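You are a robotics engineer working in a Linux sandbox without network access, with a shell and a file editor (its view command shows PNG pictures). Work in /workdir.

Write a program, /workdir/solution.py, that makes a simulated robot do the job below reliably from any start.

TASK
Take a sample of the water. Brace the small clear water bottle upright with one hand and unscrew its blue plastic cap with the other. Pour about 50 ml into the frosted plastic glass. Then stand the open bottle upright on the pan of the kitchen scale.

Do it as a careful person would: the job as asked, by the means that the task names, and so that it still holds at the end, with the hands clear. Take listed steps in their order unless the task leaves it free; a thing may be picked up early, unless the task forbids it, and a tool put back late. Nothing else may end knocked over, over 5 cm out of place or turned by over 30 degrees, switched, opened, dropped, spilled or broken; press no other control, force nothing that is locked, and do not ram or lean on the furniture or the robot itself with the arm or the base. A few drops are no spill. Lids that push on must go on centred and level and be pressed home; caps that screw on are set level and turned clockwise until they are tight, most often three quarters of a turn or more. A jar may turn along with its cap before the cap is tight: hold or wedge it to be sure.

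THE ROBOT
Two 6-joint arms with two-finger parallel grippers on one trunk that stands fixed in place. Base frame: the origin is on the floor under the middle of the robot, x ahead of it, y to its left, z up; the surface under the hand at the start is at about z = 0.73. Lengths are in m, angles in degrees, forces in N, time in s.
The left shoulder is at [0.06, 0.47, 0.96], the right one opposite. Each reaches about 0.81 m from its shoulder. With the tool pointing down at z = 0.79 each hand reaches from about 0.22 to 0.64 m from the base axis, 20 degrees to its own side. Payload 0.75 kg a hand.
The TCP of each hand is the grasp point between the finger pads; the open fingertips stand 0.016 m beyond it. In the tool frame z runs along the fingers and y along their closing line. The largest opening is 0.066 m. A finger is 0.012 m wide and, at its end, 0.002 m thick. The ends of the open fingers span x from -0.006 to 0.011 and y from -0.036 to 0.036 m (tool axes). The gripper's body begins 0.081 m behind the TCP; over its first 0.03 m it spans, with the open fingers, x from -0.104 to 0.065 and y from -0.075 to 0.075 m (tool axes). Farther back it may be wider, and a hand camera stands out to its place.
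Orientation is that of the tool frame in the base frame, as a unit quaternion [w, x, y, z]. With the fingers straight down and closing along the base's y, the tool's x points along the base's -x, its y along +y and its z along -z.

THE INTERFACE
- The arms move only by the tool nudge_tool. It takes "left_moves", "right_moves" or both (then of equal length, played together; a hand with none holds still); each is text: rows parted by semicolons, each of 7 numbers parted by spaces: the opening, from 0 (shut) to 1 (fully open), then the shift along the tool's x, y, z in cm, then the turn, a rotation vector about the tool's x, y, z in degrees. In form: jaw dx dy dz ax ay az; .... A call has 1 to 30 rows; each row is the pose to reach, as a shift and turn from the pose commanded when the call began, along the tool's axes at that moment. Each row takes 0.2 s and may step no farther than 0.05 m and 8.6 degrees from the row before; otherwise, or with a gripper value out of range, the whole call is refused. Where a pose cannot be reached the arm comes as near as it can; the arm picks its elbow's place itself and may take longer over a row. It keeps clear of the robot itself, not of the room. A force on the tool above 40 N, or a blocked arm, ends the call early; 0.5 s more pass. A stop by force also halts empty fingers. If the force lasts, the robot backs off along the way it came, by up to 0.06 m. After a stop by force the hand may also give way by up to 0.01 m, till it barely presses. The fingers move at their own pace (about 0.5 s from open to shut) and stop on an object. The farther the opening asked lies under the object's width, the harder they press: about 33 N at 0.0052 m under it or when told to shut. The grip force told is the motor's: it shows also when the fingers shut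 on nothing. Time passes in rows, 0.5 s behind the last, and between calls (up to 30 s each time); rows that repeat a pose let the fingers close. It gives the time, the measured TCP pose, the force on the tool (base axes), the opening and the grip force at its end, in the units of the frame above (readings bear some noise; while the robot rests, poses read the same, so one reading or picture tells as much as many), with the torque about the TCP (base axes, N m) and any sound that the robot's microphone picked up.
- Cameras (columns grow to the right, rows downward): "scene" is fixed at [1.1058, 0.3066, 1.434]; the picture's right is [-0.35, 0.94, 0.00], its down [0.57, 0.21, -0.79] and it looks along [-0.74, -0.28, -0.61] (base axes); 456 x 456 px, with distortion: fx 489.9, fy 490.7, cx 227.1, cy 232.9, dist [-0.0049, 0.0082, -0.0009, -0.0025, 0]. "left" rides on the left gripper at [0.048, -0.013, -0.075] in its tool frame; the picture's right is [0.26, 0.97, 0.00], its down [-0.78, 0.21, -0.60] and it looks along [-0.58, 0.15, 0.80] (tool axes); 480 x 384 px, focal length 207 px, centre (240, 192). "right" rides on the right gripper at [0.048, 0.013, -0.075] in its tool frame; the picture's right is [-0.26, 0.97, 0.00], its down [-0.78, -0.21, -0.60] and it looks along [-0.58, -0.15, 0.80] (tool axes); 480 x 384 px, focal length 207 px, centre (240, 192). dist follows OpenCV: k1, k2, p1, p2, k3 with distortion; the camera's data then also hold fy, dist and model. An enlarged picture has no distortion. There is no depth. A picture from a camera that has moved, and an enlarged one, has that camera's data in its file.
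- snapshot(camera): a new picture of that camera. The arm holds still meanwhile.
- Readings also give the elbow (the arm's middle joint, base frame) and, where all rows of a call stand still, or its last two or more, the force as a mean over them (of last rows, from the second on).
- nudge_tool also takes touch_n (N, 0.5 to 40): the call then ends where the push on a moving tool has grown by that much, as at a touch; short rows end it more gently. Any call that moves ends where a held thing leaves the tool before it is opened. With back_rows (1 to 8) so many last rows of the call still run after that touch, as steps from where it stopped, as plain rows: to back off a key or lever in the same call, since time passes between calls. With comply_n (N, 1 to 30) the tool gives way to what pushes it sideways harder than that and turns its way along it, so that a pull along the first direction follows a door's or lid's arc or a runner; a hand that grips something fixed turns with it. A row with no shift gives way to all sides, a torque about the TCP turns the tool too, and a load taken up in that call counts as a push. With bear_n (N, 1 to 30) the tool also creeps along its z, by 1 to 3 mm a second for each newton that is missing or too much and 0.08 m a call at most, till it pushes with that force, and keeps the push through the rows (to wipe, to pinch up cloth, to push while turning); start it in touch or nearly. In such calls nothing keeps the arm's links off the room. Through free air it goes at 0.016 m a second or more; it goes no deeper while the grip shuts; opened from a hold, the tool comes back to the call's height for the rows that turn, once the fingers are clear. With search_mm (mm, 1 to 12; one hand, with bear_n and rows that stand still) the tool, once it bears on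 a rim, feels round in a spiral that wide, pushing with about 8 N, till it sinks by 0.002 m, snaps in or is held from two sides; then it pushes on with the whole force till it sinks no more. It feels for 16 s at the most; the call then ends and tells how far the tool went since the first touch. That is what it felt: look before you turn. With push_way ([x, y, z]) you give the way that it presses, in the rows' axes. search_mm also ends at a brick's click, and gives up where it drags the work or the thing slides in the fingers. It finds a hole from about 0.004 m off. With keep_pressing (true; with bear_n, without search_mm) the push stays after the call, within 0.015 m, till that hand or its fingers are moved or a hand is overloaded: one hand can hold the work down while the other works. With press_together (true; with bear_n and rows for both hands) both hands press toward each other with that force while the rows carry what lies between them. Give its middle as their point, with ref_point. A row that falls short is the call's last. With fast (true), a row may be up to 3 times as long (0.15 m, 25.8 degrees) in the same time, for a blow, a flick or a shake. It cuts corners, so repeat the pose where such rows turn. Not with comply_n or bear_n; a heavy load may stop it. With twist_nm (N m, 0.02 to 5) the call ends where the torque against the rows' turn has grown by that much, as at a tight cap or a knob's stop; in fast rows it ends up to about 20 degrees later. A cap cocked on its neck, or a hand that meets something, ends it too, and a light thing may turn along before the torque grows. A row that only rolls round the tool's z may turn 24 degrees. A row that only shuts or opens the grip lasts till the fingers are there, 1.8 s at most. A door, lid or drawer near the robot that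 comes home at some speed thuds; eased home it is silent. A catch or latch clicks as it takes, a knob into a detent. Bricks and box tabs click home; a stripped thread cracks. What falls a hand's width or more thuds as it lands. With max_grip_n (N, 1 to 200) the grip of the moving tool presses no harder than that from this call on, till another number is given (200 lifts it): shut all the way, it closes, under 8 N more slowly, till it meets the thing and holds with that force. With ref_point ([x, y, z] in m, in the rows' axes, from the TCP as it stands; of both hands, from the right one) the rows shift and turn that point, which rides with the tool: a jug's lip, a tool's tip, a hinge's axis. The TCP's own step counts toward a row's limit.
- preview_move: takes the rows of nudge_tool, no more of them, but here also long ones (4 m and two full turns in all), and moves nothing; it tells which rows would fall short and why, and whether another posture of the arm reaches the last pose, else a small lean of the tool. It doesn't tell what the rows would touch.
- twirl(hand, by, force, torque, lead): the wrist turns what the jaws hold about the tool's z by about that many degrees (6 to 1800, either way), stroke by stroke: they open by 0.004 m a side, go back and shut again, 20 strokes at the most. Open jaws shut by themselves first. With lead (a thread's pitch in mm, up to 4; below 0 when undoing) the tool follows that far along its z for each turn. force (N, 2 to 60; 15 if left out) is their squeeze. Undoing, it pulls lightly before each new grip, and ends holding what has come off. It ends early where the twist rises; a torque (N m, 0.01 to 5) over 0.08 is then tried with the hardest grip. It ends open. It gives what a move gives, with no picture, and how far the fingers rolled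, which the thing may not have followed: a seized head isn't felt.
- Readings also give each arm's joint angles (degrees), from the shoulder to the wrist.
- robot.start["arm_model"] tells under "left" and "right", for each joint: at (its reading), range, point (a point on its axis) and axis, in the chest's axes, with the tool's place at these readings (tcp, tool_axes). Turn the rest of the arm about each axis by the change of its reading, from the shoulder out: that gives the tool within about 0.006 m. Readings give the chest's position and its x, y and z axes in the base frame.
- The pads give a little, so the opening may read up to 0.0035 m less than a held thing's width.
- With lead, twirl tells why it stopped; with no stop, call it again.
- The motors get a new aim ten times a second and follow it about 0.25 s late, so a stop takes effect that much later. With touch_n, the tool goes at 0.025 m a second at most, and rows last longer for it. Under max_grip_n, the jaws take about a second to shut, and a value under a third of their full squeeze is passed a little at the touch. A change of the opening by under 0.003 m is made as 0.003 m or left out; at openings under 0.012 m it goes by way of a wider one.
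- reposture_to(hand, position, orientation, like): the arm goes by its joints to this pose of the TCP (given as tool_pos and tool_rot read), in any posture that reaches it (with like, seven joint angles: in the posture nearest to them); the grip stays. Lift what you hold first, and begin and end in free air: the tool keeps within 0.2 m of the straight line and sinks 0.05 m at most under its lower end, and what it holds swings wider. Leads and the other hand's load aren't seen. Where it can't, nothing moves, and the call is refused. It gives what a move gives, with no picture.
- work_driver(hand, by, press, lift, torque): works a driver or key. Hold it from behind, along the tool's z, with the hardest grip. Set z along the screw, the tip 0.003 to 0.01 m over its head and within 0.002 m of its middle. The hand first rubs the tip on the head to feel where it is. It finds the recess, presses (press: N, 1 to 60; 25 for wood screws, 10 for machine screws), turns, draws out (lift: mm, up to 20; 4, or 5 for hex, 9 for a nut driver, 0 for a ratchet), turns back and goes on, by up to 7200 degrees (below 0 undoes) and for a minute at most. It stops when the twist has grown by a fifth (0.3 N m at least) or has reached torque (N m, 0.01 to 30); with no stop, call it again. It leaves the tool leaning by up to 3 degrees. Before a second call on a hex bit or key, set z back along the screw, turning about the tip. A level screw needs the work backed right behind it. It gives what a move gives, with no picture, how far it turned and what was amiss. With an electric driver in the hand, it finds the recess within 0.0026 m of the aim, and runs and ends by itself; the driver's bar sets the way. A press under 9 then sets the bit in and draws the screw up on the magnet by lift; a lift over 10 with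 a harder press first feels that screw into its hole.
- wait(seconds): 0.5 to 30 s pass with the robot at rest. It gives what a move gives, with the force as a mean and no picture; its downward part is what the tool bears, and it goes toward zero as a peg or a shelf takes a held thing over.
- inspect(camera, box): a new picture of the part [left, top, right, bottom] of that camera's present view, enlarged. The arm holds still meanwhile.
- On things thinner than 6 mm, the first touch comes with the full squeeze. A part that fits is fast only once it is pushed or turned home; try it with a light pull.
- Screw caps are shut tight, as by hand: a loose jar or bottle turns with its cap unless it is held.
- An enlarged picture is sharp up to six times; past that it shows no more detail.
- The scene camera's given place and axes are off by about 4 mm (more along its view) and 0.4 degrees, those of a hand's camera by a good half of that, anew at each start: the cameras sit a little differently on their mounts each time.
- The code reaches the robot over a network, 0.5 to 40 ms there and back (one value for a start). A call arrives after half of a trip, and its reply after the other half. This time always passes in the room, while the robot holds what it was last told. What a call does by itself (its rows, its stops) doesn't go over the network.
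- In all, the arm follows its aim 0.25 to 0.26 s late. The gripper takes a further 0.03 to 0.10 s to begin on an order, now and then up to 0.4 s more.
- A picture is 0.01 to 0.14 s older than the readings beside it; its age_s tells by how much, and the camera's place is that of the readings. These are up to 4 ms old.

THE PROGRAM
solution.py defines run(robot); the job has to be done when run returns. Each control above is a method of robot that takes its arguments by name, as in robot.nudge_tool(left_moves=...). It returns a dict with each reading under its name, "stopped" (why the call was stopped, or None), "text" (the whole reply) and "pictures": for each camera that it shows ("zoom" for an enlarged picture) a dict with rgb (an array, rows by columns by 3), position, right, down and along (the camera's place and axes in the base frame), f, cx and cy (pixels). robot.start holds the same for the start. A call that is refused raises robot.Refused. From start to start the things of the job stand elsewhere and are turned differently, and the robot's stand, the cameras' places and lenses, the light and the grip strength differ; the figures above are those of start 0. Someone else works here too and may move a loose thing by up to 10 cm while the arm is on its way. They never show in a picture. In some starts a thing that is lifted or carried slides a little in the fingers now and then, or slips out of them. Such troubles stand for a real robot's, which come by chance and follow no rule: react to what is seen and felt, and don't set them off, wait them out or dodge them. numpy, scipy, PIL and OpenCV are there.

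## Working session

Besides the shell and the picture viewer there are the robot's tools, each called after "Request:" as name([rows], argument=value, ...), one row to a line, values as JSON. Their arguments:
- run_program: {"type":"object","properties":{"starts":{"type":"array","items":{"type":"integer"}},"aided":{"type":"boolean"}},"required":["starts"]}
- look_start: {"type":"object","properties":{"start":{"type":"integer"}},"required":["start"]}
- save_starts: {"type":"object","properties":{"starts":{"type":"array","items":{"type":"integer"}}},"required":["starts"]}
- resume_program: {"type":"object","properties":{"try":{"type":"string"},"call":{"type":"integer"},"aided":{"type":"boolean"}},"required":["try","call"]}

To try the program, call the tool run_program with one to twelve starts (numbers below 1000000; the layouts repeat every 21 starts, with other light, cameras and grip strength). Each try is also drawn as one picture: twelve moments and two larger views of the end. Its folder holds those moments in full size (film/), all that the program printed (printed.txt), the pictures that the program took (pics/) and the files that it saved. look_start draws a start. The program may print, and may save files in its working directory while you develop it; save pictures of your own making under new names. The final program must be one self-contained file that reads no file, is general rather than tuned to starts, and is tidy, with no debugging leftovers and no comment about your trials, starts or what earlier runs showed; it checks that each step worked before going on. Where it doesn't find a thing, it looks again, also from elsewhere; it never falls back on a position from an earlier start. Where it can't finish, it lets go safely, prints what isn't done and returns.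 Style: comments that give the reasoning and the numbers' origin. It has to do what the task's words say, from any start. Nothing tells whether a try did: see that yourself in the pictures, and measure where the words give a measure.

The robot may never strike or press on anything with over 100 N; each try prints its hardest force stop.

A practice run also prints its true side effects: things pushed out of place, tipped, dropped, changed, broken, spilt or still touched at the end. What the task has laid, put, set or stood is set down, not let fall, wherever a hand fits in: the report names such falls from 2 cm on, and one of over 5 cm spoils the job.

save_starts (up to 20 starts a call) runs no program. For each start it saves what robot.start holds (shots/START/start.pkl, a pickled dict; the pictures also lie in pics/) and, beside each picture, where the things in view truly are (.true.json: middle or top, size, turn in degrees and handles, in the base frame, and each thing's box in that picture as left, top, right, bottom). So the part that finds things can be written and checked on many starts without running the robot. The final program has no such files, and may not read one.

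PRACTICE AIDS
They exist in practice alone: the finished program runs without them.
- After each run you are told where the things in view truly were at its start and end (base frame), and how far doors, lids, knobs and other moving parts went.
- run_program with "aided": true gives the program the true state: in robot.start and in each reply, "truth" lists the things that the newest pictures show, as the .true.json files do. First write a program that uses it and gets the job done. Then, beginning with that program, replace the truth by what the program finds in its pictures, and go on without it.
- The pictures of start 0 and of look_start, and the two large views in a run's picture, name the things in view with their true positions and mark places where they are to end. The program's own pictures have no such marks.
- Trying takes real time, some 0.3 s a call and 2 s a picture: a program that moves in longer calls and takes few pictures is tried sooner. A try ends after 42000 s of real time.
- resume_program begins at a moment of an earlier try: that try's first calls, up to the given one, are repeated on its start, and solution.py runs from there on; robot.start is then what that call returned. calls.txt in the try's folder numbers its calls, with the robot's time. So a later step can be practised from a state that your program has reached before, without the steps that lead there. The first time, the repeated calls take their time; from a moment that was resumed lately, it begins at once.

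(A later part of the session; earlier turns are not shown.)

```bash
cd /workdir && cat src/g_job.py
```

```text
# ---------------------------------------------------------------------------------- the job

BODY_FORCE, CAP_FORCE = 20, 25  # N: enough for a hand-tight cap; the thin bottle gets no more
GRIP_HEIGHT = 0.105  # on the label, as near the water's middle as the camera below the hand allows
GRIP_PITCH = 5
CAP_REACH = 0.011  # the cap's middle beyond the TCP, so that the fingertips miss the neck's ring
CARRY_HEIGHT = 0.013  # of the shut bottle's foot, so that it stays standing should it slip


class Job:
    def __init__(self, robot):
        self.bench = Bench(robot)
        self.left, self.right, self.where = self.bench.left, self.bench.right, self.bench.where
        self.left_is_level = False
        self.foot = self.axis = None  # of the bottle, in the left tool's axes while it is held

    # ------------------------------------------------------------------ getting ready

    def look_round(self):
        bench = self.bench
        missing = [thing for thing in LEVEL if not bench.search("scene", thing, bench.first["scene"])]
        for arm in (self.left, self.right):
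            bench.park(arm)
            bench.overviews.append(bench.snapshot(arm.side))
        bench.overviews.append(bench.snapshot("scene"))
        for thing in missing:
            bench.locate(thing, (self.left, self.right), bench.overviews[-1])
        bench.survey(self.left, 4)
        bench.survey(self.right, 3)

    def grip_pose(self, cap, azimuth, back=0.0, rise=0.0):
        """The left hand level at the bottle under this cap, its pads 5 mm past the widest line."""
        axes = tool_axes(azimuth, GRIP_PITCH)
        return np.append(cap[:2], TABLE + GRIP_HEIGHT + rise) + heading(azimuth) * (0.005 - back), axes

    def approach(self, table, cap):
        """The best azimuth for the left hand to take a bottle that stands here, and its worth.

        The right hand has to reach the cap straight from above, or it could not turn it.
        """
        best = (None, -np.inf)
        if self.right.from_above(cap + UP * 0.09, spare=6) is None:
            return best
        for swivel in (0, 10, -10, 20, -20, 30, -30):
            azimuth = self.left.bearing(cap) + swivel
            poses = [self.grip_pose(cap, azimuth, back) for back in (0.0, 0.045, 0.09)]
            room = min(table.clearance(place + HAND @ axes.T) for place, axes in poses)
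            worth = min(room, 0.028) - 0.0002 * abs(swivel)
            if room > 0.015 and worth > best[1] and self.left.solve(
                    poses + [self.grip_pose(cap, azimuth, rise=0.1), self.grip_pose(cap, azimuth, 0.14, 0.2)],
                    self.left.posture(cap, -50), spare=10):
                best = (azimuth, worth)
        return best

    def work_spot(self, table):
        """The nearest bare spot, with a clear way to it, where both hands can work on the bottle."""
        cap, best = self.where("cap"), (None, -np.inf)
        spots = level_grid(REACH_MIDDLE, REACH_HALF, LEVEL["cap"], 0.025).reshape(-1, 3)
        spots = spots[(table.room(spots) > BOTTLE_RADIUS + 0.035) & (gap_on_table(spots, self.right.shoulder) < 0.52)
                      & (gap_on_table(spots, self.left.shoulder) < 0.74)]
        for spot in spots[np.argsort(gap_on_table(spots, cap))]:
            toll = 0.04 * gap_on_table(spot, cap)  # 1 cm of clearance is worth a way of 25 cm
            way = table.room(np.linspace(cap, spot, 30))
            if 0.028 - toll > best[1] and way.min() > min(BOTTLE_RADIUS + 0.02, way[0] - 0.003):
                worth = self.approach(table, spot)[1] - toll
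                if worth > best[1]:
                    best = (spot, worth)
        if best[0] is None:
            raise Unfinished("there is no free spot where both hands reach the bottle")
        return best[0]

    def take_cap(self, pitch, roll, force):
        """Shut the right hand on the cap, correcting by its camera on the way down.

        Returns False, with the hand above the bottle, if the cap is not where it was expected.
        """
        arm, bench, planned = self.right, self.bench, self.where("cap")
        above = arm.from_above(planned + UP * 0.1, pitch, roll)
        if above is None:
            return False
        arm.glide(above)
        axes = arm.pose(above)[1]
        for rise in (0.1, 0.04, 0.0):
            arm.move(self.where("cap") - axes[:, 2] * CAP_REACH + UP * rise * 0.9, axes, step=0.012)
            arm.settle(0.001 + 0.04 * rise)
            if not bench.sight("right", "cap", half=0.04) or gap_on_table(self.where("cap"), planned) > 0.025:
                arm.move(*arm.pose(above))
                return False
        arm.move(self.where("cap") - axes[:, 2] * CAP_REACH, axes)
        arm.settle()
        arm.grip(force)
        if not self.holds_cap():
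            arm.release()
            arm.move(*arm.pose(above))
            return False
        return True

    def holds_cap(self):
        return abs(self.right.gap - 2 * CAP_RADIUS) < 0.006

    def move_bottle(self, spot):
        """Carry the shut bottle by its cap, just clear of the table."""
        arm, cap = self.right, self.where("cap")
        pitch = next((pitch for pitch in range(90, 35, -5)
                      if arm.from_above(cap + UP * 0.1, pitch, spare=10) is not None
                      and arm.from_above(spot + UP * 0.1, pitch, spare=10) is not None), None)
        if pitch is None:
            raise Unfinished("the bottle is out of the right hand's reach")
        if not self.take_cap(pitch, 0, CAP_FORCE):
            return
        axes = tool_axes(arm.bearing(spot), pitch)
        place = spot - axes[:, 2] * CAP_REACH
        try:
            arm.shift(UP * CARRY_HEIGHT, step=0.005)
            arm.settle(0.003)
            arm.move(place + UP * CARRY_HEIGHT, axes, step=0.012)
            arm.settle(0.003)
            arm.move(place - UP * 0.004, step=0.004, free=False)
        finally:
            arm.release()
            place, axes = arm.pose()
            self.bench.calibration.new_spot("cap", place + axes[:, 2] * CAP_REACH)
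            arm.shift(UP * 0.06, step=0.015)
        self.bench.sight("right", "cap")

    # ------------------------------------------------------------------ bracing and opening

    def level_left_hand(self, azimuth):
        """Turn the left hand from pointing down to level, high above the table."""
        place = np.append((self.left.shoulder + 0.46 * heading(azimuth / 2))[:2], SAFE_HEIGHT + 0.03)
        self.left.swing(self.left.solve([(place, tool_axes(azimuth / 2, GRIP_PITCH))], self.left.posture(place, -50))[0])
        self.left_is_level = True

    def grip_bottle(self, azimuth):
        """Bring the left hand round the bottle and shut it. False if something has moved meanwhile."""
        arm, bench = self.left, self.bench
        cap, glass = self.where("cap"), self.where("glass")
        if not self.left_is_level:
            self.level_left_hand(azimuth)
        waiting = arm.solve([self.grip_pose(cap, azimuth, 0.14, 0.2)], arm.posture(cap, -50))[0]
        arm.glide(waiting)
        arm.move(*self.grip_pose(cap, azimuth, 0.14, 0.12), step=0.02)  # the camera level with the cap
        bench.sight("scene", "glass", half=0.11)
        if (not bench.sight("left", "cap") or gap_on_table(self.where("cap"), cap) > 0.02
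                or gap_on_table(self.where("glass"), glass) > 0.015):
            arm.glide(waiting)
            return False
        label = np.append(self.where("cap")[:2], TABLE + LABEL_MIDDLE)
        for back in (0.09, 0.06):
            arm.move(*self.grip_pose(label, azimuth, back), step=0.02)
            arm.settle(0.002)
            seen, share = fit_label(bench.snapshot("left"), label)
            if share < 0.5 or np.linalg.norm(seen - label) > 0.012:
                arm.move(*arm.pose(waiting))
                return False
            label = seen
        cap = label
        arm.move(*self.grip_pose(cap, azimuth, 0.055))
        arm.settle(0.0008)
        arm.move(*self.grip_pose(cap, azimuth), step=0.006)
        arm.grip(BODY_FORCE)
        # The thin wall gives by about 1 cm under the pads.
        if not 0.042 < arm.gap < 2 * BOTTLE_RADIUS + 0.002:
            arm.release()
            arm.move(*self.grip_pose(cap, azimuth, 0.09), step=0.008)
            arm.move(*arm.pose(waiting))
            return False
        place, axes = arm.pose()
        self.foot, self.axis = (np.append(cap[:2], TABLE) - place) @ axes, UP @ axes
        return True

    def brace(self):
        """End with the left hand holding the bottle on the table, where the right can reach its cap."""
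        for attempt in range(6):
            if attempt:
                self.bench.locate("cap", (self.right,))
                self.bench.locate("glass", (self.right,))
            table = FreeTable(self.bench)
            azimuth = self.approach(table, self.where("cap"))[0]
            try:
                if azimuth is None:
                    if self.left_is_level:
                        self.level_left_hand(0.0)
                    self.move_bottle(self.work_spot(table))
                    self.bench.park(self.right)
                elif self.grip_bottle(azimuth):
                    return
            except Interrupted as trouble:
                print("trying again:", trouble)
                self.bench.park(self.right)
        raise Unfinished("the left hand got no hold of the bottle")

    def unscrew(self):
        """Turn the cap left by nearly the wrist's whole range, till a light pull lifts it off."""
        arm, force = self.right, CAP_FORCE
        self.bench.calibration.new_spot("cap", self.where("cap"))  # the grip may have shifted it a little
        for _ in range(5):
            if not self.take_cap(90, -160, force):
                continue
            place, axes = arm.pose(arm.aim)
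            # The thread lifts the cap by about 2.5 mm in a turn.
            arm.follow([(place + UP * 0.0025 * angle / 360, rotation(UP * np.radians(angle)) @ axes)
                        for angle in np.linspace(0, 320, 44)[1:]], free=False)
            before, held = arm.pose()[0], self.left.pose()[0]
            arm.shift(UP * 0.014, step=0.003, free=False)
            parted = (arm.pose()[0] - before - (self.left.pose()[0] - held))[2]
            if self.holds_cap() and parted > 0.007:
                arm.shift(UP * 0.05, step=0.012)
                return
            arm.move(before, step=0.004, free=False)
            arm.release()
            arm.shift(UP * 0.09)
            force = 33
        raise Unfinished("the cap does not come off")

    def lay_cap_down(self):
        """Set the cap on bare table, far enough off for the hand's camera mount to miss the bottle."""
        arm, table, bottle = self.right, FreeTable(self.bench), self.where("cap")
        spots = level_grid(REACH_MIDDLE, REACH_HALF, TABLE + CAP_HEIGHT / 2 + CAP_REACH, 0.02).reshape(-1, 3)
        reach = gap_on_table(spots, arm.shoulder)
        spots = spots[(reach > 0.3) & (reach < 0.5) & (spots[:, 0] > 0.31) & (gap_on_table(spots, bottle) > 0.2)
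                      & (spots[:, 1] < bottle[1])]
        spot = spots[np.argmax(np.minimum(table.room(spots), 0.13) - 0.1 * gap_on_table(spots, bottle))]
        if table.room(spot) < 0.05:
            raise Unfinished("there is no room for the cap")
        arm.glide(arm.from_above(np.append(spot[:2], arm.pose(arm.aim)[0][2])))
        arm.move(spot + UP * 0.02)
        arm.settle(0.003)
        arm.move(spot - UP * 0.002, step=0.005, free=False)
        arm.release()
        self.bench.park(arm)

    # ------------------------------------------------------------------ the open bottle

    def upright(self, azimuth):
        """Axes of the left tool that point it along this azimuth with the bottle plumb."""
        axes = tool_axes(azimuth, GRIP_PITCH)
        return Rotation.align_vectors([UP], [axes @ self.axis])[0].as_matrix() @ axes

    def standing(self, foot, azimuth):
        """The left tool's pose for the bottle plumb with its foot at a place."""
        axes = self.upright(azimuth)
        return foot - axes @ self.foot, axes

    def pouring(self, plan, tilt):
        """The left tool's pose for the bottle tilted by so much with its lip over the glass."""
        toward, azimuth = plan
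        way, angle = heading(toward), np.radians(tilt)
        turn = rotation(np.cross(UP, way) * angle)
        # The lip keeps 26 mm above the rim, or as much more as the foot needs to stay 35 mm above
        # the table. It stops 5 mm short of the middle, because the stream arcs forward.
        foot_drop = BOTTLE_HEIGHT * np.cos(angle) + (BOTTLE_RADIUS - MOUTH_RADIUS) * np.sin(angle)
        lip = np.append(self.where("glass")[:2], max(LEVEL["glass"] + 0.026, TABLE + 0.035 + foot_drop)) - 0.005 * way
        axes = turn @ self.upright(azimuth)
        return lip - turn @ way * MOUTH_RADIUS - axes @ (self.foot + BOTTLE_HEIGHT * self.axis), axes

    def plan_pour(self):
        """The way to tip the bottle and the tool's azimuth before tipping, and a lookout for that.

        The bottle tips to the hand's right, which is mostly a roll of the wrist. Tipping it partly
        forward as well raises the gripper's wide body away from the table.
        """
        table, glass, choices = FreeTable(self.bench), self.where("glass"), []
        for swivel, forward in itertools.product((0, 12, -12, 24, -24, 36, -36), (15, 25, 35, 45)):
            azimuth = self.left.bearing(glass) + 10 + swivel
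            plan = (azimuth - 90 + forward, azimuth)
            poses = [self.pouring(plan, tilt) for tilt in (START_TILT, 55, 70, 85, LAST_TILT)]
            hand = min(table.clearance(place + HAND @ axes.T) for place, axes in poses)
            foot = min(table.clearance(place + axes @ self.foot + ring(BOTTLE_RADIUS, count=12) @ rotation(
                np.cross(UP, axes @ self.axis) * np.pi / 2.5).T) for place, axes in poses)
            if hand > 0.005:
                choices.append((min(hand, 0.025) + min(foot, 0.015) - 0.0001 * (abs(swivel) + forward), plan, poses))
        for _, plan, poses in sorted(choices, key=lambda choice: -choice[0]):
            if self.left.solve([self.beside_glass(plan)] + poses, self.left.posture(glass, -50), spare=6):
                lookout = self.lookout(plan)
                if lookout is not None:
                    return plan, lookout
        raise Unfinished("the hands cannot pour and watch where the glass stands")

    def beside_glass(self, plan):
        """The bottle upright and carried above the glass's height, from where it is tipped."""
        foot = np.append(self.where("glass")[:2], TABLE + 0.1) - 0.075 * heading(plan[0])
        return self.standing(foot, plan[1])

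    def carry(self, pose):
        """Move the open bottle upright, at 8 cm a second, which keeps the water calm."""
        self.left.move(*pose, step=0.016, turn=4)

    def lookout(self, plan):
        """Joints that give the right camera a clear view of the glass past the left hand; or None.

        From 53 degrees above, the opening shows the far wall right down to the floor. For a far
        glass the hand has to point forward, and then rolls to turn its camera down.
        """
        arm, choices = self.right, []
        middle = np.append(self.where("glass")[:2], TABLE + 0.03)
        poses = [self.beside_glass(plan)] + [self.pouring(plan, tilt) for tilt in (START_TILT, 60, 80, 90)]
        left = cKDTree(np.vstack([place + HAND @ axes.T for place, axes in poses]))
        for swivel, pitch, roll in itertools.product(range(-20, 61, 10), range(90, 10, -10), (0, -90, 90, -160, 160)):
            sight = tool_axes(arm.bearing(middle) + swivel, 53)[:, 2]
            eye = middle - 0.36 * sight
            axes = tool_axes(arm.bearing(eye), pitch) @ rotation(UP * np.radians(roll))
            place = eye - axes @ arm.eye
            view = np.linalg.norm(np.cross(left.data - middle, sight), axis=1).min()
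            if view > 0.025 and sight @ axes @ arm.eye_axes[:, 2] > np.cos(np.radians(33)):
                apart = left.query(place + HAND @ axes.T)[0].min()
                toll = 0.0001 * abs(swivel) + 0.00002 * (90 - pitch + abs(roll))
                choices += [(min(view, 0.045) + min(apart, 0.06) - toll, place, axes, roll)] * int(apart > 0.035)
        for _, place, axes, roll in sorted(choices, key=lambda choice: -choice[0]):
            path = arm.solve([(place, axes)], arm.posture(place, 60, roll), spare=4)
            if path and self.bench.in_sight(arm, path[0], "glass"):
                return path[0]
        return None

    def bring_to_glass(self):
        """Lift the bottle and end with it beside the glass, and the right camera on the glass."""
        bench = self.bench
        self.left.shift(UP * 0.1, step=0.012)
        for _ in range(4):
            bench.search("scene", "glass")
            glass, (plan, lookout) = self.where("glass"), self.plan_pour()
            self.carry(self.beside_glass(plan))
            self.right.glide(lookout)
            self.right.settle(0.004)
            if bench.search("right", "glass") and gap_on_table(self.where("glass"), glass) < 0.015:
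                return plan
            bench.park(self.right)
        raise Unfinished("the glass is not to be found under the bottle")

    def stand_on_scale(self):
        arm, bench = self.left, self.bench
        for _ in range(3):
            bench.locate("scale", (self.right,))
            pan = self.where("scale")
            azimuth = arm.bearing(pan)
            self.carry(self.standing(np.append(pan[:2], TABLE + 0.1), azimuth))
            bench.sight("scene", "scale", half=0.11)
            if gap_on_table(self.where("scale"), pan) < 0.015:
                break
        self.set_down(self.where("scale"), azimuth)

    def set_down(self, foot, azimuth):
        """Lower the bottle till its foot bears, let go and draw the hand straight back."""
        arm = self.left
        self.carry(self.standing(foot + UP * 0.025, azimuth))
        arm.settle(0.002)
        arm.move(*self.standing(foot - UP * 0.006, azimuth), step=0.004, free=False)
        arm.release()
        self.foot = None
        arm.shift(-0.09 * heading(azimuth) + UP * 0.01, step=0.008)
        arm.shift(-0.04 * heading(azimuth) + UP * 0.15)

    def run(self):
        self.look_round()
        self.brace()
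        self.unscrew()
        self.lay_cap_down()
        plan = self.bring_to_glass()
        self.pour(plan)
        self.left.move(*self.beside_glass(plan), step=0.015, turn=5)
        self.bench.park(self.right)
        self.stand_on_scale()


START_TILT, LAST_TILT = 40, 100


def run(robot):
    try:
        Job(robot).run()
    except Unfinished as trouble:
        print("not done:", trouble)
```

```bash
cd /workdir && cat src/b_see.py src/f_water.py dev/pour0.py
```

```text
# ---------------------------------------------------------------------------------- seeing

class View:
    """A picture as a pinhole camera sees it, with that camera's place and axes."""

    def __init__(self, picture, camera=None):
        self.camera, self.joints, self.age = camera, None, picture.get("age_s", 0.0)
        self.rgb, self.f = np.asarray(picture["rgb"]), picture["f"]
        self.centre = np.array([picture["cx"], picture["cy"]])
        if picture.get("dist") is not None:
            cx, cy = self.centre
            lens = np.array([[self.f, 0, cx], [0, picture["fy"], cy], [0, 0, 1]])
            ideal = np.array([[self.f, 0, cx], [0, self.f, cy], [0, 0, 1]])
            self.rgb = cv2.undistort(self.rgb, lens, np.array(picture["dist"]), None, ideal)
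        self.size = np.array(self.rgb.shape[1::-1])
        # As the robot reports them; Calibration.correct puts the true ones beside them.
        self.read_position = self.position = np.array(picture["position"], float)
        self.read_axes = self.axes = np.column_stack([picture[k] for k in ("right", "down", "along")])

    def depth(self, points):
        return (points - self.position) @ self.axes[:, 2]

    def project(self, points):
        local = (points - self.position) @ self.axes
        return self.centre + self.f * local[..., :2] / np.maximum(local[..., 2:], 1e-4)

    def ray(self, pixel):
        """The line of sight through a pixel, scaled to a depth of 1."""
        return self.axes @ np.append((pixel - self.centre) / self.f, 1.0)

    def shows(self, points):
        pixels = self.project(points)
        return np.all((pixels > 1) & (pixels < self.size - 1), axis=-1)

    def logs(self, blur=0.7):
        """Log colour, in which shade and exposure only add a constant."""
        return np.log(cv2.GaussianBlur(self.rgb.astype(np.float32), (0, 0), blur) + 6)


def sample(image, pixels):
    """The image at a 2-D array of pixel positions; a pixel's middle lies at a half."""
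    return cv2.remap(image, np.float32(pixels - 0.5), None, cv2.INTER_LINEAR,
                     borderMode=cv2.BORDER_REPLICATE)


def peaks(score, count, apart):
    """Indices of the highest separate maxima of a map."""
    highest = cv2.dilate(score, np.ones((apart, apart), np.uint8))
    found = np.argwhere((score >= highest) & (score > 0))
    return found[np.argsort(-score[tuple(found.T)])[:count]]


def cylinder_outline(sight, radius, height):
    """The outline of an upright cylinder that is seen along sight, as offsets from its middle.

    The underside is left out, because the bottle hides it.
    """
    spread = np.degrees(np.arccos(min(1.0, radius / max(np.hypot(*sight[:2]), 1e-6))))  # of the visible wall
    back = 360 - spread if -sight[2] > height / 2 else -spread  # round the far rim if the top shows
    near, top = np.linspace(-spread, spread, 40), np.linspace(spread, back, 80)
    angles = np.radians(azimuth_of(-sight) + np.append(near, top))
    return np.column_stack([radius * np.cos(angles), radius * np.sin(angles),
                            np.repeat([-height / 2, height / 2], [len(near), len(top)])])


def fit_outline(view, image, outline, point, response, floor):
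    """Shift a known closed outline in space till it lies on the picture's edges.

    response turns colour profiles across the outline into edge strengths. The outline's apparent
    size gives its distance. Returns its place and the share of it that was found.
    """
    closed = np.vstack([outline, outline[:1]])
    run = np.append(0, np.cumsum(np.linalg.norm(np.diff(view.project(point + closed), axis=0), axis=1)))
    outline = np.column_stack([np.interp(np.linspace(0, run[-1], 48, endpoint=False), run, c) for c in closed.T])
    for reach in (0.35, 0.2, 0.12):  # in half widths of the outline, as the fit closes in
        pixels = view.project(point + outline)
        radius = np.ptp(pixels, axis=0).max() / 2
        if not 3 < radius < view.size.max():
            return point, 0.0
        normals = unit(np.roll(pixels, 1, axis=0) - np.roll(pixels, -1, axis=0)) @ [[0, 1], [-1, 0]]
        normals *= np.sign(np.sum(normals * (pixels - pixels.mean(axis=0))))  # outward
        step = max(0.35, radius / 80)
        count = int(max(reach * radius, 2.0) / step)
        width = int(round(max(0.07 * radius, 1.4) / step))  # of a blurred edge, in steps
        offsets = np.arange(-count - width, count + width + 1) * step
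        profiles = sample(image, pixels[:, None] + normals[:, None] * offsets[:, None])
        strength = response(profiles[:, :-2 * width], profiles[:, width:-width], profiles[:, 2 * width:])
        strength = cv2.GaussianBlur(strength, (0, 1), width / 2)
        found = (strength.max(axis=1) > floor) & view.shows(point + outline)
        if found.sum() < 12:
            return point, 0.0
        edges = np.sum(pixels * normals, axis=1) + offsets[width + strength.argmax(axis=1)]
        slack = max(0.5, 0.025 * radius)

        def misses(place):
            return (np.sum(view.project(place + outline) * normals, axis=1) - edges)[found]

        point = least_squares(misses, point, x_scale=1e-3, loss="cauchy", f_scale=slack, max_nfev=15).x
    return point, np.sum(np.abs(misses(point)) < 1.5 * slack) / len(outline)


def cap_colour(view):
    """How much each pixel is of the cap's sky blue, from 0 to 0.7.

    In log colour the cap has 0.55 to 1.1 more blue than red, and green lies about two thirds of
    the way up to blue. The label is paler; other blue things have far less green. Where bright
    light clips the blue, the green stands in for it.
    """
    red, green, blue = np.moveaxis(view.logs(), 2, 0)
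    depth = np.maximum(blue - red, (green - red) / 0.64 * (blue > np.log(230)))
    return np.clip(depth - 2.5 * np.abs(green - red - 0.64 * depth), 0, 0.7) * (blue > np.log(70))


def guess_cap(view, middle, half):
    """Rough places of cap-sized patches of the cap's colour, the bluest first."""
    colour = cap_colour(view)
    for floor in (0.5, 0.35, 0.24):
        mask = cv2.morphologyEx(np.uint8(colour > floor), cv2.MORPH_OPEN, np.ones((3, 3), np.uint8))
        _, _, stats, centres = cv2.connectedComponentsWithStats(mask)
        for index in 1 + np.argsort(-stats[1:, cv2.CC_STAT_AREA])[:12]:
            area, ray = stats[index, cv2.CC_STAT_AREA], view.ray(centres[index] + 0.5)
            # The cap shows about 7 cm2, which tells a patch's distance roughly. From high above,
            # or from below, where the bottle hides half of it, its level tells that better.
            sight = ray * view.f * np.sqrt(7e-4 / area)
            drop = LEVEL["cap"] - view.position[2]
            if area > 20 and abs(sight[2] - drop) < 0.03 + 0.5 * abs(drop):
                yield view.position + (sight if -0.3 < drop < 0.08 else sight * drop / sight[2])


def fit_cap(view, guess):
    def edge(inner, _, outer):
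        """A change of colour, weighted by how much it leads out of the cap's blue."""
        change = np.minimum(np.linalg.norm(inner[..., :3] - outer[..., :3], axis=-1), 1.2)
        return change * np.minimum(inner[..., 3] / 0.25, 1) * (1 - np.minimum(outer[..., 3] / 0.35, 0.75))

    image = np.dstack([view.logs(), np.float32(cap_colour(view))])
    return fit_outline(view, image, cylinder_outline(guess - view.position, CAP_RADIUS, CAP_HEIGHT), guess, edge, 0.04)


def fit_label(view, guess):
    def edge(inner, _, outer):
        return np.minimum(np.linalg.norm(inner - outer, axis=-1), 0.8)

    outline = cylinder_outline(guess - view.position, LABEL_RADIUS, LABEL_HEIGHT)
    return fit_outline(view, view.logs(), outline, guess, edge, 0.08)


def guess_glass(view, middle, half):
    """Rough places of thin bright rings of the rim's size, the clearest first.

    The rim is the one part of the frosted glass that shows in any light, and best in blue, where
    the yellow wood behind it is darkest.
    """
    cell = 0.0015
    grid = level_grid(middle, half + 0.04, LEVEL["glass"], cell)
    pixels_per_m = view.f / max(view.depth(grid[len(grid) // 2, grid.shape[1] // 2]), 0.15)
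    width = 2 * int(max(1.0, 0.003 * pixels_per_m)) + 1  # about 6 mm, three times the rim's
    ridges = cv2.morphologyEx(view.logs(max(0.6, 0.0004 * pixels_per_m))[..., 2],
                              cv2.MORPH_TOPHAT, np.ones((width, width), np.uint8))
    plan = sample(np.minimum(ridges, 0.12), view.project(grid)) * view.shows(grid)
    x, y = np.mgrid[-28:29, -28:29] * cell
    score = np.zeros(plan.shape, np.float32)
    for radius in GLASS_RIM_RADIUS * np.array([0.92, 1.0, 1.08]):  # a hand's height may be off
        off = np.hypot(x, y) - radius
        on, beside = np.exp(-(off / 0.0016) ** 2), np.exp(-((np.abs(off) - 0.006) / 0.002) ** 2)
        score = np.maximum(score, cv2.filter2D(plan, -1, on / on.sum() - beside / beside.sum()))
    return [grid[tuple(index)] for index in peaks(score, 6, 15)]


def fit_glass(view, guess):
    def ridge(inner, on, outer):
        """Brighter than both sides, or on a glare at least brighter than the darker one."""
        return np.minimum(on - 0.7 * np.maximum(inner, outer) - 0.3 * np.minimum(inner, outer), 0.3)

    return fit_outline(view, view.logs()[..., 2], ring(GLASS_RIM_RADIUS, count=96), guess, ridge, 0.02)


def table_colours(view, grid):
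    """For points of a level plane: log colour, warmth (wood 1, grey 0) and whether they show."""
    logs = sample(view.logs(), view.project(grid))
    warmth = logs[..., 0] - logs[..., 2]
    seen = view.shows(grid) & (logs[..., 1] > np.log(50))  # darker than that is the robot
    wood = seen & (warmth > 0.3)
    return logs, warmth / (np.median(warmth[wood]) if wood.any() else 0.7), seen


def match_scale(view, middle, half=0.04):
    """The pan's middle and a score: a grey oblong amid wood, with display and button at one end.

    The steel mirrors the room and looks anything from slate to white, so only its lack of colour
    counts. The display has 0.06 more log green than the steel, unless glare washes it out; the
    button is black in any light.
    """
    cell = 0.004
    grid = level_grid(middle, half + 0.14, LEVEL["scale"], cell)
    logs, warmth, seen = table_colours(view, grid)
    grey = np.float32(np.clip(3.5 * (0.45 - warmth), -1, 1) * seen)
    green = np.float32(np.clip(logs @ [-0.5, 1, -0.5], -0.06, 0.12) * (grey > 0.5))
    dark = cv2.morphologyEx(logs[..., 1], cv2.MORPH_BLACKHAT, np.ones((7, 7), np.uint8))
    dark = np.float32(np.minimum(dark, 0.5) * view.shows(grid))
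    x, y = np.mgrid[-40:41, -40:41] * cell

    def contrast(image, on, off):
        return cv2.filter2D(image, -1, on / on.sum() - off / off.sum())

    best = (middle, 0.0)
    for yaw in range(0, 360, 6):
        way = heading(yaw)  # from the display toward the pan
        along, across = x * way[0] + y * way[1], x * way[1] - y * way[0]
        outside = np.maximum(np.abs(along) - SCALE_LENGTH / 2, np.abs(across) - SCALE_WIDTH / 2)
        # Display (60 x 24 mm) and button (18 mm, 55 mm to its side) lie 87 mm from the middle.
        display = (np.abs(along + 0.087) < 0.012) & (np.abs(across) < 0.03)
        button = np.hypot(along + 0.087, across - 0.055) < 0.009
        steel = (outside < -0.005) & (along > -0.065) & (along < -0.03)
        outline = contrast(grey, (outside < 0) & (outside > -0.025), (outside > 0.004) & (outside < 0.025))
        marks = contrast(green, display, steel) / 0.07 + contrast(dark, button, steel) / 0.7
        score = outline / 2 * np.clip(0.3 + marks, 0, 1)
        index = np.unravel_index(np.argmax(score), score.shape)
        if score[index] > best[1]:
            best = (grid[index] + PAN_SHIFT * way, score[index])
    return best


def guess_scale(view, middle, half):
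    pan, score = match_scale(view, middle, half)
    return [pan] if score > 0.2 else []


GUESS = {"cap": guess_cap, "glass": guess_glass, "scale": guess_scale}
FIT = {"cap": fit_cap, "glass": fit_glass, "scale": match_scale}


def find(view, thing, middle, half):
    """Where a close view shows the thing, within half of middle on the table; or None."""
    best, best_score = None, 0.5  # at least half of the outline has to show
    for guess in GUESS[thing](view, middle, half):
        point, score = FIT[thing](view, guess)
        # A look-alike of another size comes out at the wrong height. Allowed are 25 mm for a hand
        # that is not yet calibrated and 6% for the apparent size.
        slack = 0.06 * np.abs(point - view.position)
        if score > best_score and np.all(np.abs(point - np.append(middle[:2], LEVEL[thing]))
                                         < slack + [half, half, 0.025]):
            best, best_score = point, score
    return best


# ---------------------------------------------------------------------------------- the water

# The glass's printed marks and its floor: ml, and height above its foot.
MARK_ML, MARK_HEIGHT = (0, 20, 40, 60, 80, 100), (0.002, 0.0148, 0.0266, 0.0377, 0.0481, 0.0579)


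class GlassLost(Interrupted):
    """The glass is no longer where the gauge has it."""


class Gauge:
    """Reads the water on the glass's far wall, which the right camera sees through the opening.

    Water turns whatever is behind it bluer, by 0.2 to 0.3 in log colour, while shade and exposure
    leave the ratio of blue to red alone. So each picture is compared with one of the dry glass.
    """

    HEIGHTS = np.arange(0.002, 0.054, 0.0005)

    def __init__(self, bench):
        self.bench, self.rim = bench, bench.where("glass")
        eye = bench.outlook("right").position - self.rim
        heights, angles = self.HEIGHTS[:, None], np.radians(azimuth_of(-eye) + np.arange(-56, 57, 2))
        radius = np.interp(heights, (0, GLASS_HEIGHT), (GLASS_FOOT_RADIUS, GLASS_RIM_RADIUS)) - 0.0007
        self.wall = np.stack(np.broadcast_arrays(
            radius * np.cos(angles), radius * np.sin(angles), heights - GLASS_HEIGHT), axis=-1)
        at_rim = self.wall + (eye - self.wall) * self.wall[..., 2:] / (self.wall[..., 2:] - eye[2])
        self.open = np.linalg.norm(at_rim, axis=-1) < GLASS_RIM_RADIUS - 0.002
        self.rows = self.open.sum(axis=1) >= 12
        self.look()
        self.dry = collections.deque([self.blueness], maxlen=4)

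    def look(self):
        view = self.bench.close_up("right", self.rim - UP * 0.02, 0.055)
        self.time = self.bench.now - view.age
        rim, share = fit_glass(view, self.rim)
        if share < 0.45:
            raise GlassLost("the glass has moved or is hidden")
        logs = sample(view.logs(1.0), view.project(rim + self.wall))
        self.rim, self.blueness = rim, logs[..., 2] - logs[..., 0]

    def read(self):
        """The ml in the glass, and whether a stream runs into it."""
        self.look()
        wet = ((np.abs(self.blueness - self.dry[0]) > 0.07) & self.open)[self.rows].sum(axis=1)
        # The stream wets up to a third of a row; the waves' middle is where 60% of it are wet.
        top = np.argmax(np.cumsum(np.append(0, wet / self.open[self.rows].sum(axis=1) - 0.6)))
        volume = np.interp(self.HEIGHTS[self.rows][top - 1], MARK_HEIGHT, MARK_ML) if top else 0.0
        return volume, top + 10 >= len(wet) or np.percentile(wet[top + 8:], 30) >= 3


SEQ=[]
_cu=Bench.close_up
def close_up(self,camera,point,half):
    v=_cu(self,camera,point,half); DEV['zoom']=v; return v
Bench.close_up=close_up
def pour(self,plan):
    b=self.bench; L=self.left
    L.move(*self.pouring(plan,START_TILT),step=.012,turn=5); L.settle(.003); held(self,'40')
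    g=Gauge(b); tilt=START_TILT; steps=[]
    def now_tilt(): return np.degrees(np.arccos((L.pose()[1]@self.axis)[2]))
    def read(tag):
        r=g.read(); v=DEV['zoom']; SEQ.append((tag,g.time+v.age,now_tilt(),v.__dict__,v.age)); log(tag,round(g.time,2),round(now_tilt(),1),round(r[0],1),r[1]); return r
    def go(t):
        t0=b.now; L.follow([self.pouring(plan,t)],hold=0); steps.append((t0,b.now,now_tilt()))
    try:
        while tilt<LAST_TILT:
            tilt+=2; go(tilt); V,run=read('ramp')
            if run or V>8: break
            g.dry.append(g.blueness)
        tilt+=2; go(tilt); t0=b.now; hist=[]; more=0
        while b.now-t0<8:
            V,run=read('hold'); hist.append(V)
            if np.median(hist[-3:])>43: break
            if b.now-t0>2 and not more and np.median(hist[-3:])<30: tilt+=1.5; go(tilt); more=1
            else: b.pause(.1)
    finally:
        t0=b.now; log('back at',b.now)
        L.follow([self.pouring(plan,tilt-d) for d in(7,14)],hold=0); steps.append((t0,b.now,now_tilt()))
    for k in range(8): read('still'); b.pause(.4)
    held(self,'back')
    L.follow([self.pouring(plan,t) for t in np.linspace(tilt-14,START_TILT,8)])
    read('end'); SEQ.append(('scene',b.now,0,b.close_up('scene',g.rim-UP*.03,.055).__dict__,0))
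    pickle.dump((self.where('glass'),(plan,steps),SEQ),open('pour.pkl','wb'))
Job.pour=pour
```

```bash
cd /workdir && cat src/d_cal.py src/e_bench.py
```

```text
# ---------------------------------------------------------------------------------- calibration

# A hand lies up to 3 cm and 7 degrees from where it is read. That comes down to a few constants,
# whose usual sizes are: six joint zeros, the tilt (2) and shift (3) of the arm's foot, and the
# shift (3) and turn (3) of its camera on the mount. The scene camera has only a shift and a turn.
ARM_SPREAD = np.array([*np.radians([1.3, 0.5, 0.8, 3.0, 1.8, 1.5, 0.3, 0.3]), 0.005, 0.005, 0.0015,
                       *[0.0023] * 3, *np.radians([0.25] * 3)])
SCENE_SPREAD = np.array([*[0.005] * 3, *np.radians([0.4] * 3)])
FINGERTIP = np.array([0.007, 0.0337, 0.016])  # the corner of an open finger that the camera sees


def sighting_weights(sight, across, along):
    """The matrix that turns a sighting's miss into standard deviations."""
    lengthwise = np.outer(unit(sight), unit(sight))
    return (np.eye(3) - lengthwise) / across + lengthwise / along


class Calibration:
    """Finds the errors of arms and cameras, and the things' places, from all sightings together.

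    The unknowns are one vector: both arms' errors, the scene camera's, and a place for each
    spot at which a thing has stood.
    """

    def __init__(self, arms):
        self.arms = arms
        self.spread = np.concatenate([ARM_SPREAD, ARM_SPREAD, SCENE_SPREAD])
        self.prior, self.state = np.zeros(len(self.spread)), np.zeros(len(self.spread))
        self.covariance = np.diag(self.spread ** 2)
        size = len(ARM_SPREAD)
        self.part = {"left": slice(0, size), "right": slice(size, 2 * size), "scene": slice(2 * size, len(self.spread))}
        self.spots, self.sightings = {}, []

    def where(self, thing):
        return self.state[self.spots[thing]].copy()

    def camera(self, name, joints, read_position):
        """The turn that corrects a camera's axes, its true place, and how that depends on the errors.

        The last is a function that gives, for a point fixed to the camera, its shift by each error.
        """
        error, eye3 = self.state[self.part[name]], np.eye(3)
        if name == "scene":
            eye = read_position + error[:3]
            return rotation(error[3:]), eye, lambda point: np.vstack([eye3, np.cross(eye3, point - eye)]).T
        arm = self.arms[name]
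        read_place, read_axes = arm.chain(joints)[:2]
        place, axes, spins, pivots = arm.chain(joints, error)
        eye = place + axes @ ((read_position - read_place) @ read_axes + error[11:14])
        return axes @ rotation(error[14:]) @ read_axes.T, eye, lambda point: np.vstack([
            np.cross(spins, point - pivots), np.cross(eye3[:2], point - arm.shoulder), eye3,
            axes.T, np.cross(axes.T, point - eye)]).T

    def correct(self, view):
        turn, view.position, _ = self.camera(view.camera, view.joints, view.read_position)
        view.axes = turn @ view.read_axes
        return view

    def weigh(self, sighting):
        """A sighting's miss in standard deviations, and its derivative by the unknowns."""
        name, joints, read_position, sight, spot, noise = sighting
        turn, eye, sensitivity = self.camera(name, joints, read_position)
        seen, jacobian = eye + turn @ sight, np.zeros((3, len(self.state)))
        jacobian[:, self.part[name]] = sensitivity(seen)
        if isinstance(spot, slice):
            target, jacobian[:, spot] = self.state[spot], -np.eye(3)
        else:  # a point of the hand itself, which tells of the camera's mount alone
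            place, axes = self.arms[name].pose(joints)
            target, jacobian[:, self.part[name].start:self.part[name].stop - 6] = place + axes @ spot, 0.0
        weights = sighting_weights(turn @ sight, *noise)
        return weights @ (seen - target), weights @ jacobian

    def sighting(self, view, point, spot):
        """Bearings are good to about 0.2 degree, and distances, from apparent size, to 1.5%."""
        sight = view.read_axes @ ((point - view.position) @ view.axes)
        distance = np.linalg.norm(sight)
        across = np.hypot(0.0003, (0.001 if view.camera == "scene" else 0.0035) * distance)
        return view.camera, view.joints, view.read_position, sight, spot, (across, np.hypot(0.002, 0.015 * distance))

    def new_spot(self, thing, point):
        """From here on the thing stands elsewhere; only its level is known, to 1.5 mm."""
        self.spots[thing] = slice(len(self.state), len(self.state) + 3)
        point = np.append(point[:2], LEVEL[thing])
        self.prior, self.state = np.append(self.prior, point), np.append(self.state, point)
        self.spread = np.append(self.spread, [0.1, 0.1, 0.0015])
        self.solve()

    def add(self, view, thing, point):
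        """Take in a sighting. One that misses by five standard deviations means the thing has moved."""
        moved = thing not in self.spots
        if not moved:
            miss, jacobian = self.weigh(self.sighting(view, point, self.spots[thing]))
            moved = miss @ np.linalg.solve(np.eye(3) + jacobian @ self.covariance @ jacobian.T, miss) > 25
        if moved:
            self.new_spot(thing, point)
        self.sightings.append(self.sighting(view, point, self.spots[thing]))
        self.solve()
        return moved

    def add_fingertips(self, view):
        """Sight the open fingers' corners: the bottle leaves them only 2 mm on either side."""
        place, axes = self.arms[view.camera].pose(view.joints)
        _, patches = cv2.connectedComponents(cv2.morphologyEx(
            np.uint8(view.rgb.max(axis=2) < 85), cv2.MORPH_OPEN, np.ones((2, 2), np.uint8)))
        for side in ([1, 1, 1], [1, -1, 1]):
            corner, beyond, inside = (view.project(place + axes @ ((FINGERTIP + off) * side)) for off in (
                np.zeros(3), [0.001, -0.0005, 0.001], [-0.003, 0.005, -0.012]))
            finger = patches[int(inside[1]), int(inside[0])]
            pixels = np.argwhere(patches == finger)[:, ::-1] + 0.5
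            pixels = pixels[np.abs(pixels - corner).max(axis=1) < 25]
            if finger and len(pixels):
                tip = pixels[np.argmax(pixels @ (beyond - corner))]
                if np.linalg.norm(tip - corner) < 14:  # three times what the mount is usually off
                    seen = view.position + view.ray(tip) * view.depth(place + axes @ (FINGERTIP * side))
                    self.sightings.append((*self.sighting(view, seen, FINGERTIP * side)[:5], (0.0005, 0.02)))
        self.solve()

    def solve(self):
        """Gauss-Newton; after the first round, sightings that do not fit lose their weight."""
        for round_number in range(3):
            normal, pull = np.diag(self.spread ** -2.0), (self.prior - self.state) / self.spread ** 2
            for sighting in self.sightings:
                miss, jacobian = self.weigh(sighting)
                new = round_number == 0 and sighting is self.sightings[-1]
                weight = 1.0 if new else 1 / (1 + miss @ miss / 12)
                normal += weight * jacobian.T @ jacobian
                pull -= weight * jacobian.T @ miss
            self.covariance = np.linalg.inv(normal)
            self.state = self.state + self.covariance @ pull
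            for name, arm in self.arms.items():
                arm.error = self.state[self.part[name]]

    def worth(self, arm, joints, things):
        """How much sightings of these things from this posture would tell, in nats."""
        place, axes = arm.chain(joints)[:2]
        turn, eye, _ = self.camera(arm.side, joints, place + axes @ arm.eye)
        rows = [np.zeros((0, len(self.state)))]
        for thing in things:
            sight = turn.T @ (self.where(thing) - eye)
            noise = np.linalg.norm(sight) * np.array([0.0035, 0.015])
            rows.append(self.weigh((arm.side, joints, place + axes @ arm.eye, sight, self.spots[thing], noise))[1])
        jacobian = np.vstack(rows)
        return np.linalg.slogdet(np.eye(len(jacobian)) + jacobian @ self.covariance @ jacobian.T)[1] / 2


# ---------------------------------------------------------------------------------- looking round

SAFE_HEIGHT = TABLE + 0.30  # clears the bottle by 9 cm, which allows for an uncalibrated hand
OUTLINE_RADIUS = {"cap": CAP_RADIUS, "glass": GLASS_RIM_RADIUS, "scale": SCALE_LENGTH / 2}


class Bench:
    """The robot, and what it knows of the table."""

    def __init__(self, robot):
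        self.robot, self.clock = robot, robot.start["time_s"] - time.process_time()
        self.left, self.right = Arm(self, "left"), Arm(self, "right")
        self.arms = {"left": self.left, "right": self.right}
        self.calibration = Calibration(self.arms)
        self.where = self.calibration.where
        self.first = {name: self.view(name, picture) for name, picture in robot.start["pictures"].items()}
        self.overviews = list(self.first.values())

    def call(self, control, **arguments):
        try:
            reply = getattr(self.robot, control)(**arguments)
        except self.robot.Refused as refusal:
            raise Interrupted(f"{control} was refused: {refusal}") from None
        self.clock += 0.02  # a middling trip over the network; pictures come without the time
        if "time_s" in reply:
            self.clock = reply["time_s"] - time.process_time()
            for arm in self.arms.values():
                arm.read(reply)
        return reply

    @property
    def now(self):
        """The room's time, which runs on while the program computes."""
        return self.clock + time.process_time()

    def pause(self, seconds):
        time.sleep(seconds)
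        self.clock += seconds

    def view(self, camera, picture):
        view = View(picture, camera)
        if camera in self.arms:  # the arm may have crept since its last reading
            arm = self.arms[camera]
            axes = view.read_axes @ arm.eye_axes.T
            view.joints = arm.inverse(view.read_position - axes @ arm.eye, axes, arm.joints)[0]
        return self.calibration.correct(view)

    def outlook(self, camera, joints=None):
        """A camera's geometry, now or at given joints, without taking a picture."""
        view = copy.copy(self.first[camera])
        if camera in self.arms:
            arm = self.arms[camera]
            view.joints = arm.joints if joints is None else joints
            place, axes = arm.chain(view.joints)[:2]
            view.read_position, view.read_axes = place + axes @ arm.eye, axes @ arm.eye_axes
        return self.calibration.correct(view)

    def snapshot(self, camera):
        return self.view(camera, self.call("snapshot", camera=camera)["pictures"][camera])

    def close_up(self, camera, point, half):
        """An enlarged picture that reaches half to each side of a point; None if that is out of view."""
        view = self.outlook(camera)
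        if not view.shows(point):
            return None
        pixel, reach = view.project(point), max(half * view.f / view.depth(point), 24)
        box = np.clip([pixel - reach, pixel + reach], 0, view.size).astype(int).ravel().tolist()
        return self.view(camera, self.call("inspect", camera=camera, box=box)["pictures"]["zoom"])

    def in_sight(self, arm, joints, thing):
        """Whether the hand's camera would show the thing whole, past or between the open fingers."""
        points = self.where(thing) + ring(OUTLINE_RADIUS[thing] + 0.012, count=8)
        place, axes = arm.pose(joints)
        rays = (points - place) @ axes - arm.eye
        at_tips = arm.eye + rays * (FINGERTIP[2] - arm.eye[2]) / np.maximum(rays[:, 2:], 1e-4)
        free = (np.abs(at_tips[:, 1]) < FINGERTIP[1] - 0.003) | (at_tips[:, 0] > FINGERTIP[0] + 0.006)
        return np.all(free & self.outlook(arm.side, joints).shows(points))

    def sight(self, camera, thing, near=None, half=0.05):
        """Look for a thing round a place, by default its last one, and take the sighting in."""
        near = self.where(thing) if near is None else near
        view = self.close_up(camera, near, OUTLINE_RADIUS[thing] + half + 0.01)
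        point = None if view is None else find(view, thing, near, half)
        if point is not None:
            self.calibration.add(view, thing, point)
        return point is not None

    def search(self, camera, thing, view=None):
        """Look for a thing at its last place, then all over a camera's view."""
        if thing in self.calibration.spots and self.sight(camera, thing):
            return True
        tried = []
        for guess in GUESS[thing](view or self.snapshot(camera), REACH_MIDDLE, REACH_HALF):
            if len(tried) < 4 and np.all(np.abs(guess[:2] - REACH_MIDDLE) < REACH_HALF) and all(
                    gap_on_table(guess, other) > 0.03 for other in tried):
                if self.sight(camera, thing, guess):
                    return True
                tried.append(guess)
        return False

    def locate(self, thing, arms, view=None):
        """Find a thing with the scene camera, or else from above with these free hands."""
        if self.search("scene", thing, view):
            return
        for arm in arms:
            inward = arm.bearing(np.append(REACH_MIDDLE, 0))
            if thing in self.calibration.spots:
                inward = arm.bearing(self.where(thing))
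            for swivel, reach, pitch in ((0, 0.45, 90), (0, 0.58, 65), (-22, 0.5, 75), (22, 0.5, 75)):
                place = np.append((arm.shoulder + reach * heading(inward + swivel))[:2], SAFE_HEIGHT + 0.04)
                joints = arm.from_above(place, pitch)
                if joints is not None and self.clear_of_other_hand(arm, place):
                    arm.glide(joints)
                    if self.search(arm.side, thing):
                        self.park(arm)
                        return
            self.park(arm)
        raise Unfinished(f"the {thing} is nowhere to be seen")

    def clear_of_other_hand(self, arm, place):
        """A hand with its camera reaches 0.13 m from its axis."""
        other = self.left if arm is self.right else self.right
        return gap_on_table(place, other.pose()[0]) > 0.29

    def park(self, arm):
        """Raise a hand that points down and draw it in, where it hides least from the scene camera."""
        place, axes = arm.pose(arm.aim)
        raised = np.append(place[:2], SAFE_HEIGHT)
        if place[2] < SAFE_HEIGHT - 0.03 and arm.solve([(raised, axes)]):
            arm.move(raised)
        eye, outward = self.outlook("scene").position, np.sign(arm.shoulder[1])
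        lines = [unit(self.where(thing) - eye) for thing in self.calibration.spots] or [unit(UP * TABLE - eye)]

        def openness(joints):
            place, _, _, pivots = arm.chain(joints)
            parts = np.array([place, (place + pivots[4]) / 2, pivots[4], pivots[3], pivots[2]]) - eye
            return min(0.17, min(np.linalg.norm(np.cross(parts, line), axis=1).min() for line in lines))

        places = [np.append((arm.shoulder + 0.3 * heading(outward * swivel))[:2], SAFE_HEIGHT + 0.02)
                  for swivel in (-10, 15, 40, 65)]
        arm.glide(max((arm.from_above(place) for place in places), key=openness))

    def survey(self, arm, views):
        """Calibrate a hand by looking at cap and glass from the postures that tell the most."""
        cap, glass = arm.bearing(self.where("cap")), arm.bearing(self.where("glass"))
        choices = []
        for bearing, (reach, pitch) in itertools.product(
                np.linspace(min(cap, glass) - 10, max(cap, glass) + 10, 5),
                ((0.32, 90), (0.42, 90), (0.51, 90), (0.45, 65), (0.6, 65))):
            place = np.append((arm.shoulder + reach * heading(bearing))[:2], SAFE_HEIGHT)
            joints = arm.from_above(place, pitch, spare=5)
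            if joints is not None and self.clear_of_other_hand(arm, place):
                choices += [np.append(joints[:5], np.radians(roll)) for roll in range(-135, 136, 45)]
        for _ in range(views + 3):
            seen = [[thing for thing in ("cap", "glass") if self.in_sight(arm, joints, thing)] for joints in choices]
            best = np.argmax([self.calibration.worth(arm, *choice) for choice in zip(choices, seen)])
            arm.glide(choices.pop(best))
            self.overviews.append(self.snapshot(arm.side))
            self.calibration.add_fingertips(self.overviews[-1])
            found = False
            for thing in seen[best]:
                # The fixed camera first: a thing that someone has moved must not pass for an arm's error.
                self.sight("scene", thing, half=0.11)
                found |= self.sight(arm.side, thing, half=0.07)
            views -= found
            if views == 0:
                return self.park(arm)
        raise Unfinished(f"the {arm.side} camera does not show cap and glass well enough to guide the hand")


class FreeTable:
    """Where the table is bare: some picture shows wood there. Anything else counts as a thing."""

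    CELL = 0.01

    def __init__(self, bench):
        self.glass = bench.where("glass")
        self.grid = level_grid(REACH_MIDDLE, REACH_HALF + 0.1, TABLE, self.CELL)
        bare = np.zeros(self.grid.shape[:2], bool)
        for view in bench.overviews:
            _, warmth, seen = table_colours(bench.calibration.correct(view), self.grid)
            near = np.linalg.norm(self.grid - view.position, axis=-1) < (2.0 if view.camera == "scene" else 0.65)
            bare |= seen & near & (warmth > 0.5) & (warmth < 1.45)  # yellow paint is twice as warm
        # The bottle is going to leave its spot, and glass and scale are reckoned with by their shapes.
        bare |= (gap_on_table(self.grid, bench.where("cap")) < 0.06) | (gap_on_table(self.grid, self.glass) < 0.05)
        bare = cv2.morphologyEx(np.uint8(bare), cv2.MORPH_CLOSE, np.ones((2, 2), np.uint8))
        low = bare | (gap_on_table(self.grid, bench.where("scale")) < 0.165)
        self.to_any, self.to_tall = (cv2.distanceTransform(mask, cv2.DIST_L2, 5) * self.CELL for mask in (bare, low))

    def look_up(self, distances, points):
        cells = np.round((points[..., :2] - self.grid[0, 0, :2]) / self.CELL).astype(int)
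        cells = np.clip(cells, 0, np.array(distances.shape) - 1)
        return distances[cells[..., 0], cells[..., 1]]

    def room(self, points):
        """How far it is from points on the table to the nearest thing."""
        return np.minimum(self.look_up(self.to_any, points), gap_on_table(points, self.glass) - GLASS_RIM_RADIUS)

    def clearance(self, points):
        """How near points in the air come to anything; things not known are taken as 5 cm high."""
        x, z = points[:, 0], points[:, 2]
        return min(np.min(z - LEVEL["scale"]),
                   np.maximum(x - 0.19, z - 0.855).min(),  # the robot's own platform
                   np.maximum(gap_on_table(points, self.glass) - GLASS_RIM_RADIUS, z - LEVEL["glass"]).min(),
                   np.maximum(self.look_up(self.to_tall, points) - self.CELL, z - TABLE - 0.05).min())


def box_points(x, y, z):
    return np.array(list(itertools.product(*(np.linspace(low, high, int((high - low) / 0.03) + 2)
                                             for low, high in (x, y, z)))))


# Fingers, their rail with the camera, the bracket that stands out opposite, and the wrist, in tool axes.
HAND = np.vstack([box_points((-0.012, 0.012), (-0.05, 0.05), (-0.06, 0.016)),
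                  box_points((-0.04, 0.065), (-0.075, 0.075), (-0.111, -0.081)),
                  box_points((-0.104, -0.04), (-0.03, 0.03), (-0.135, -0.081)),
                  box_points((-0.045, 0.045), (-0.045, 0.045), (-0.24, -0.13))])
```

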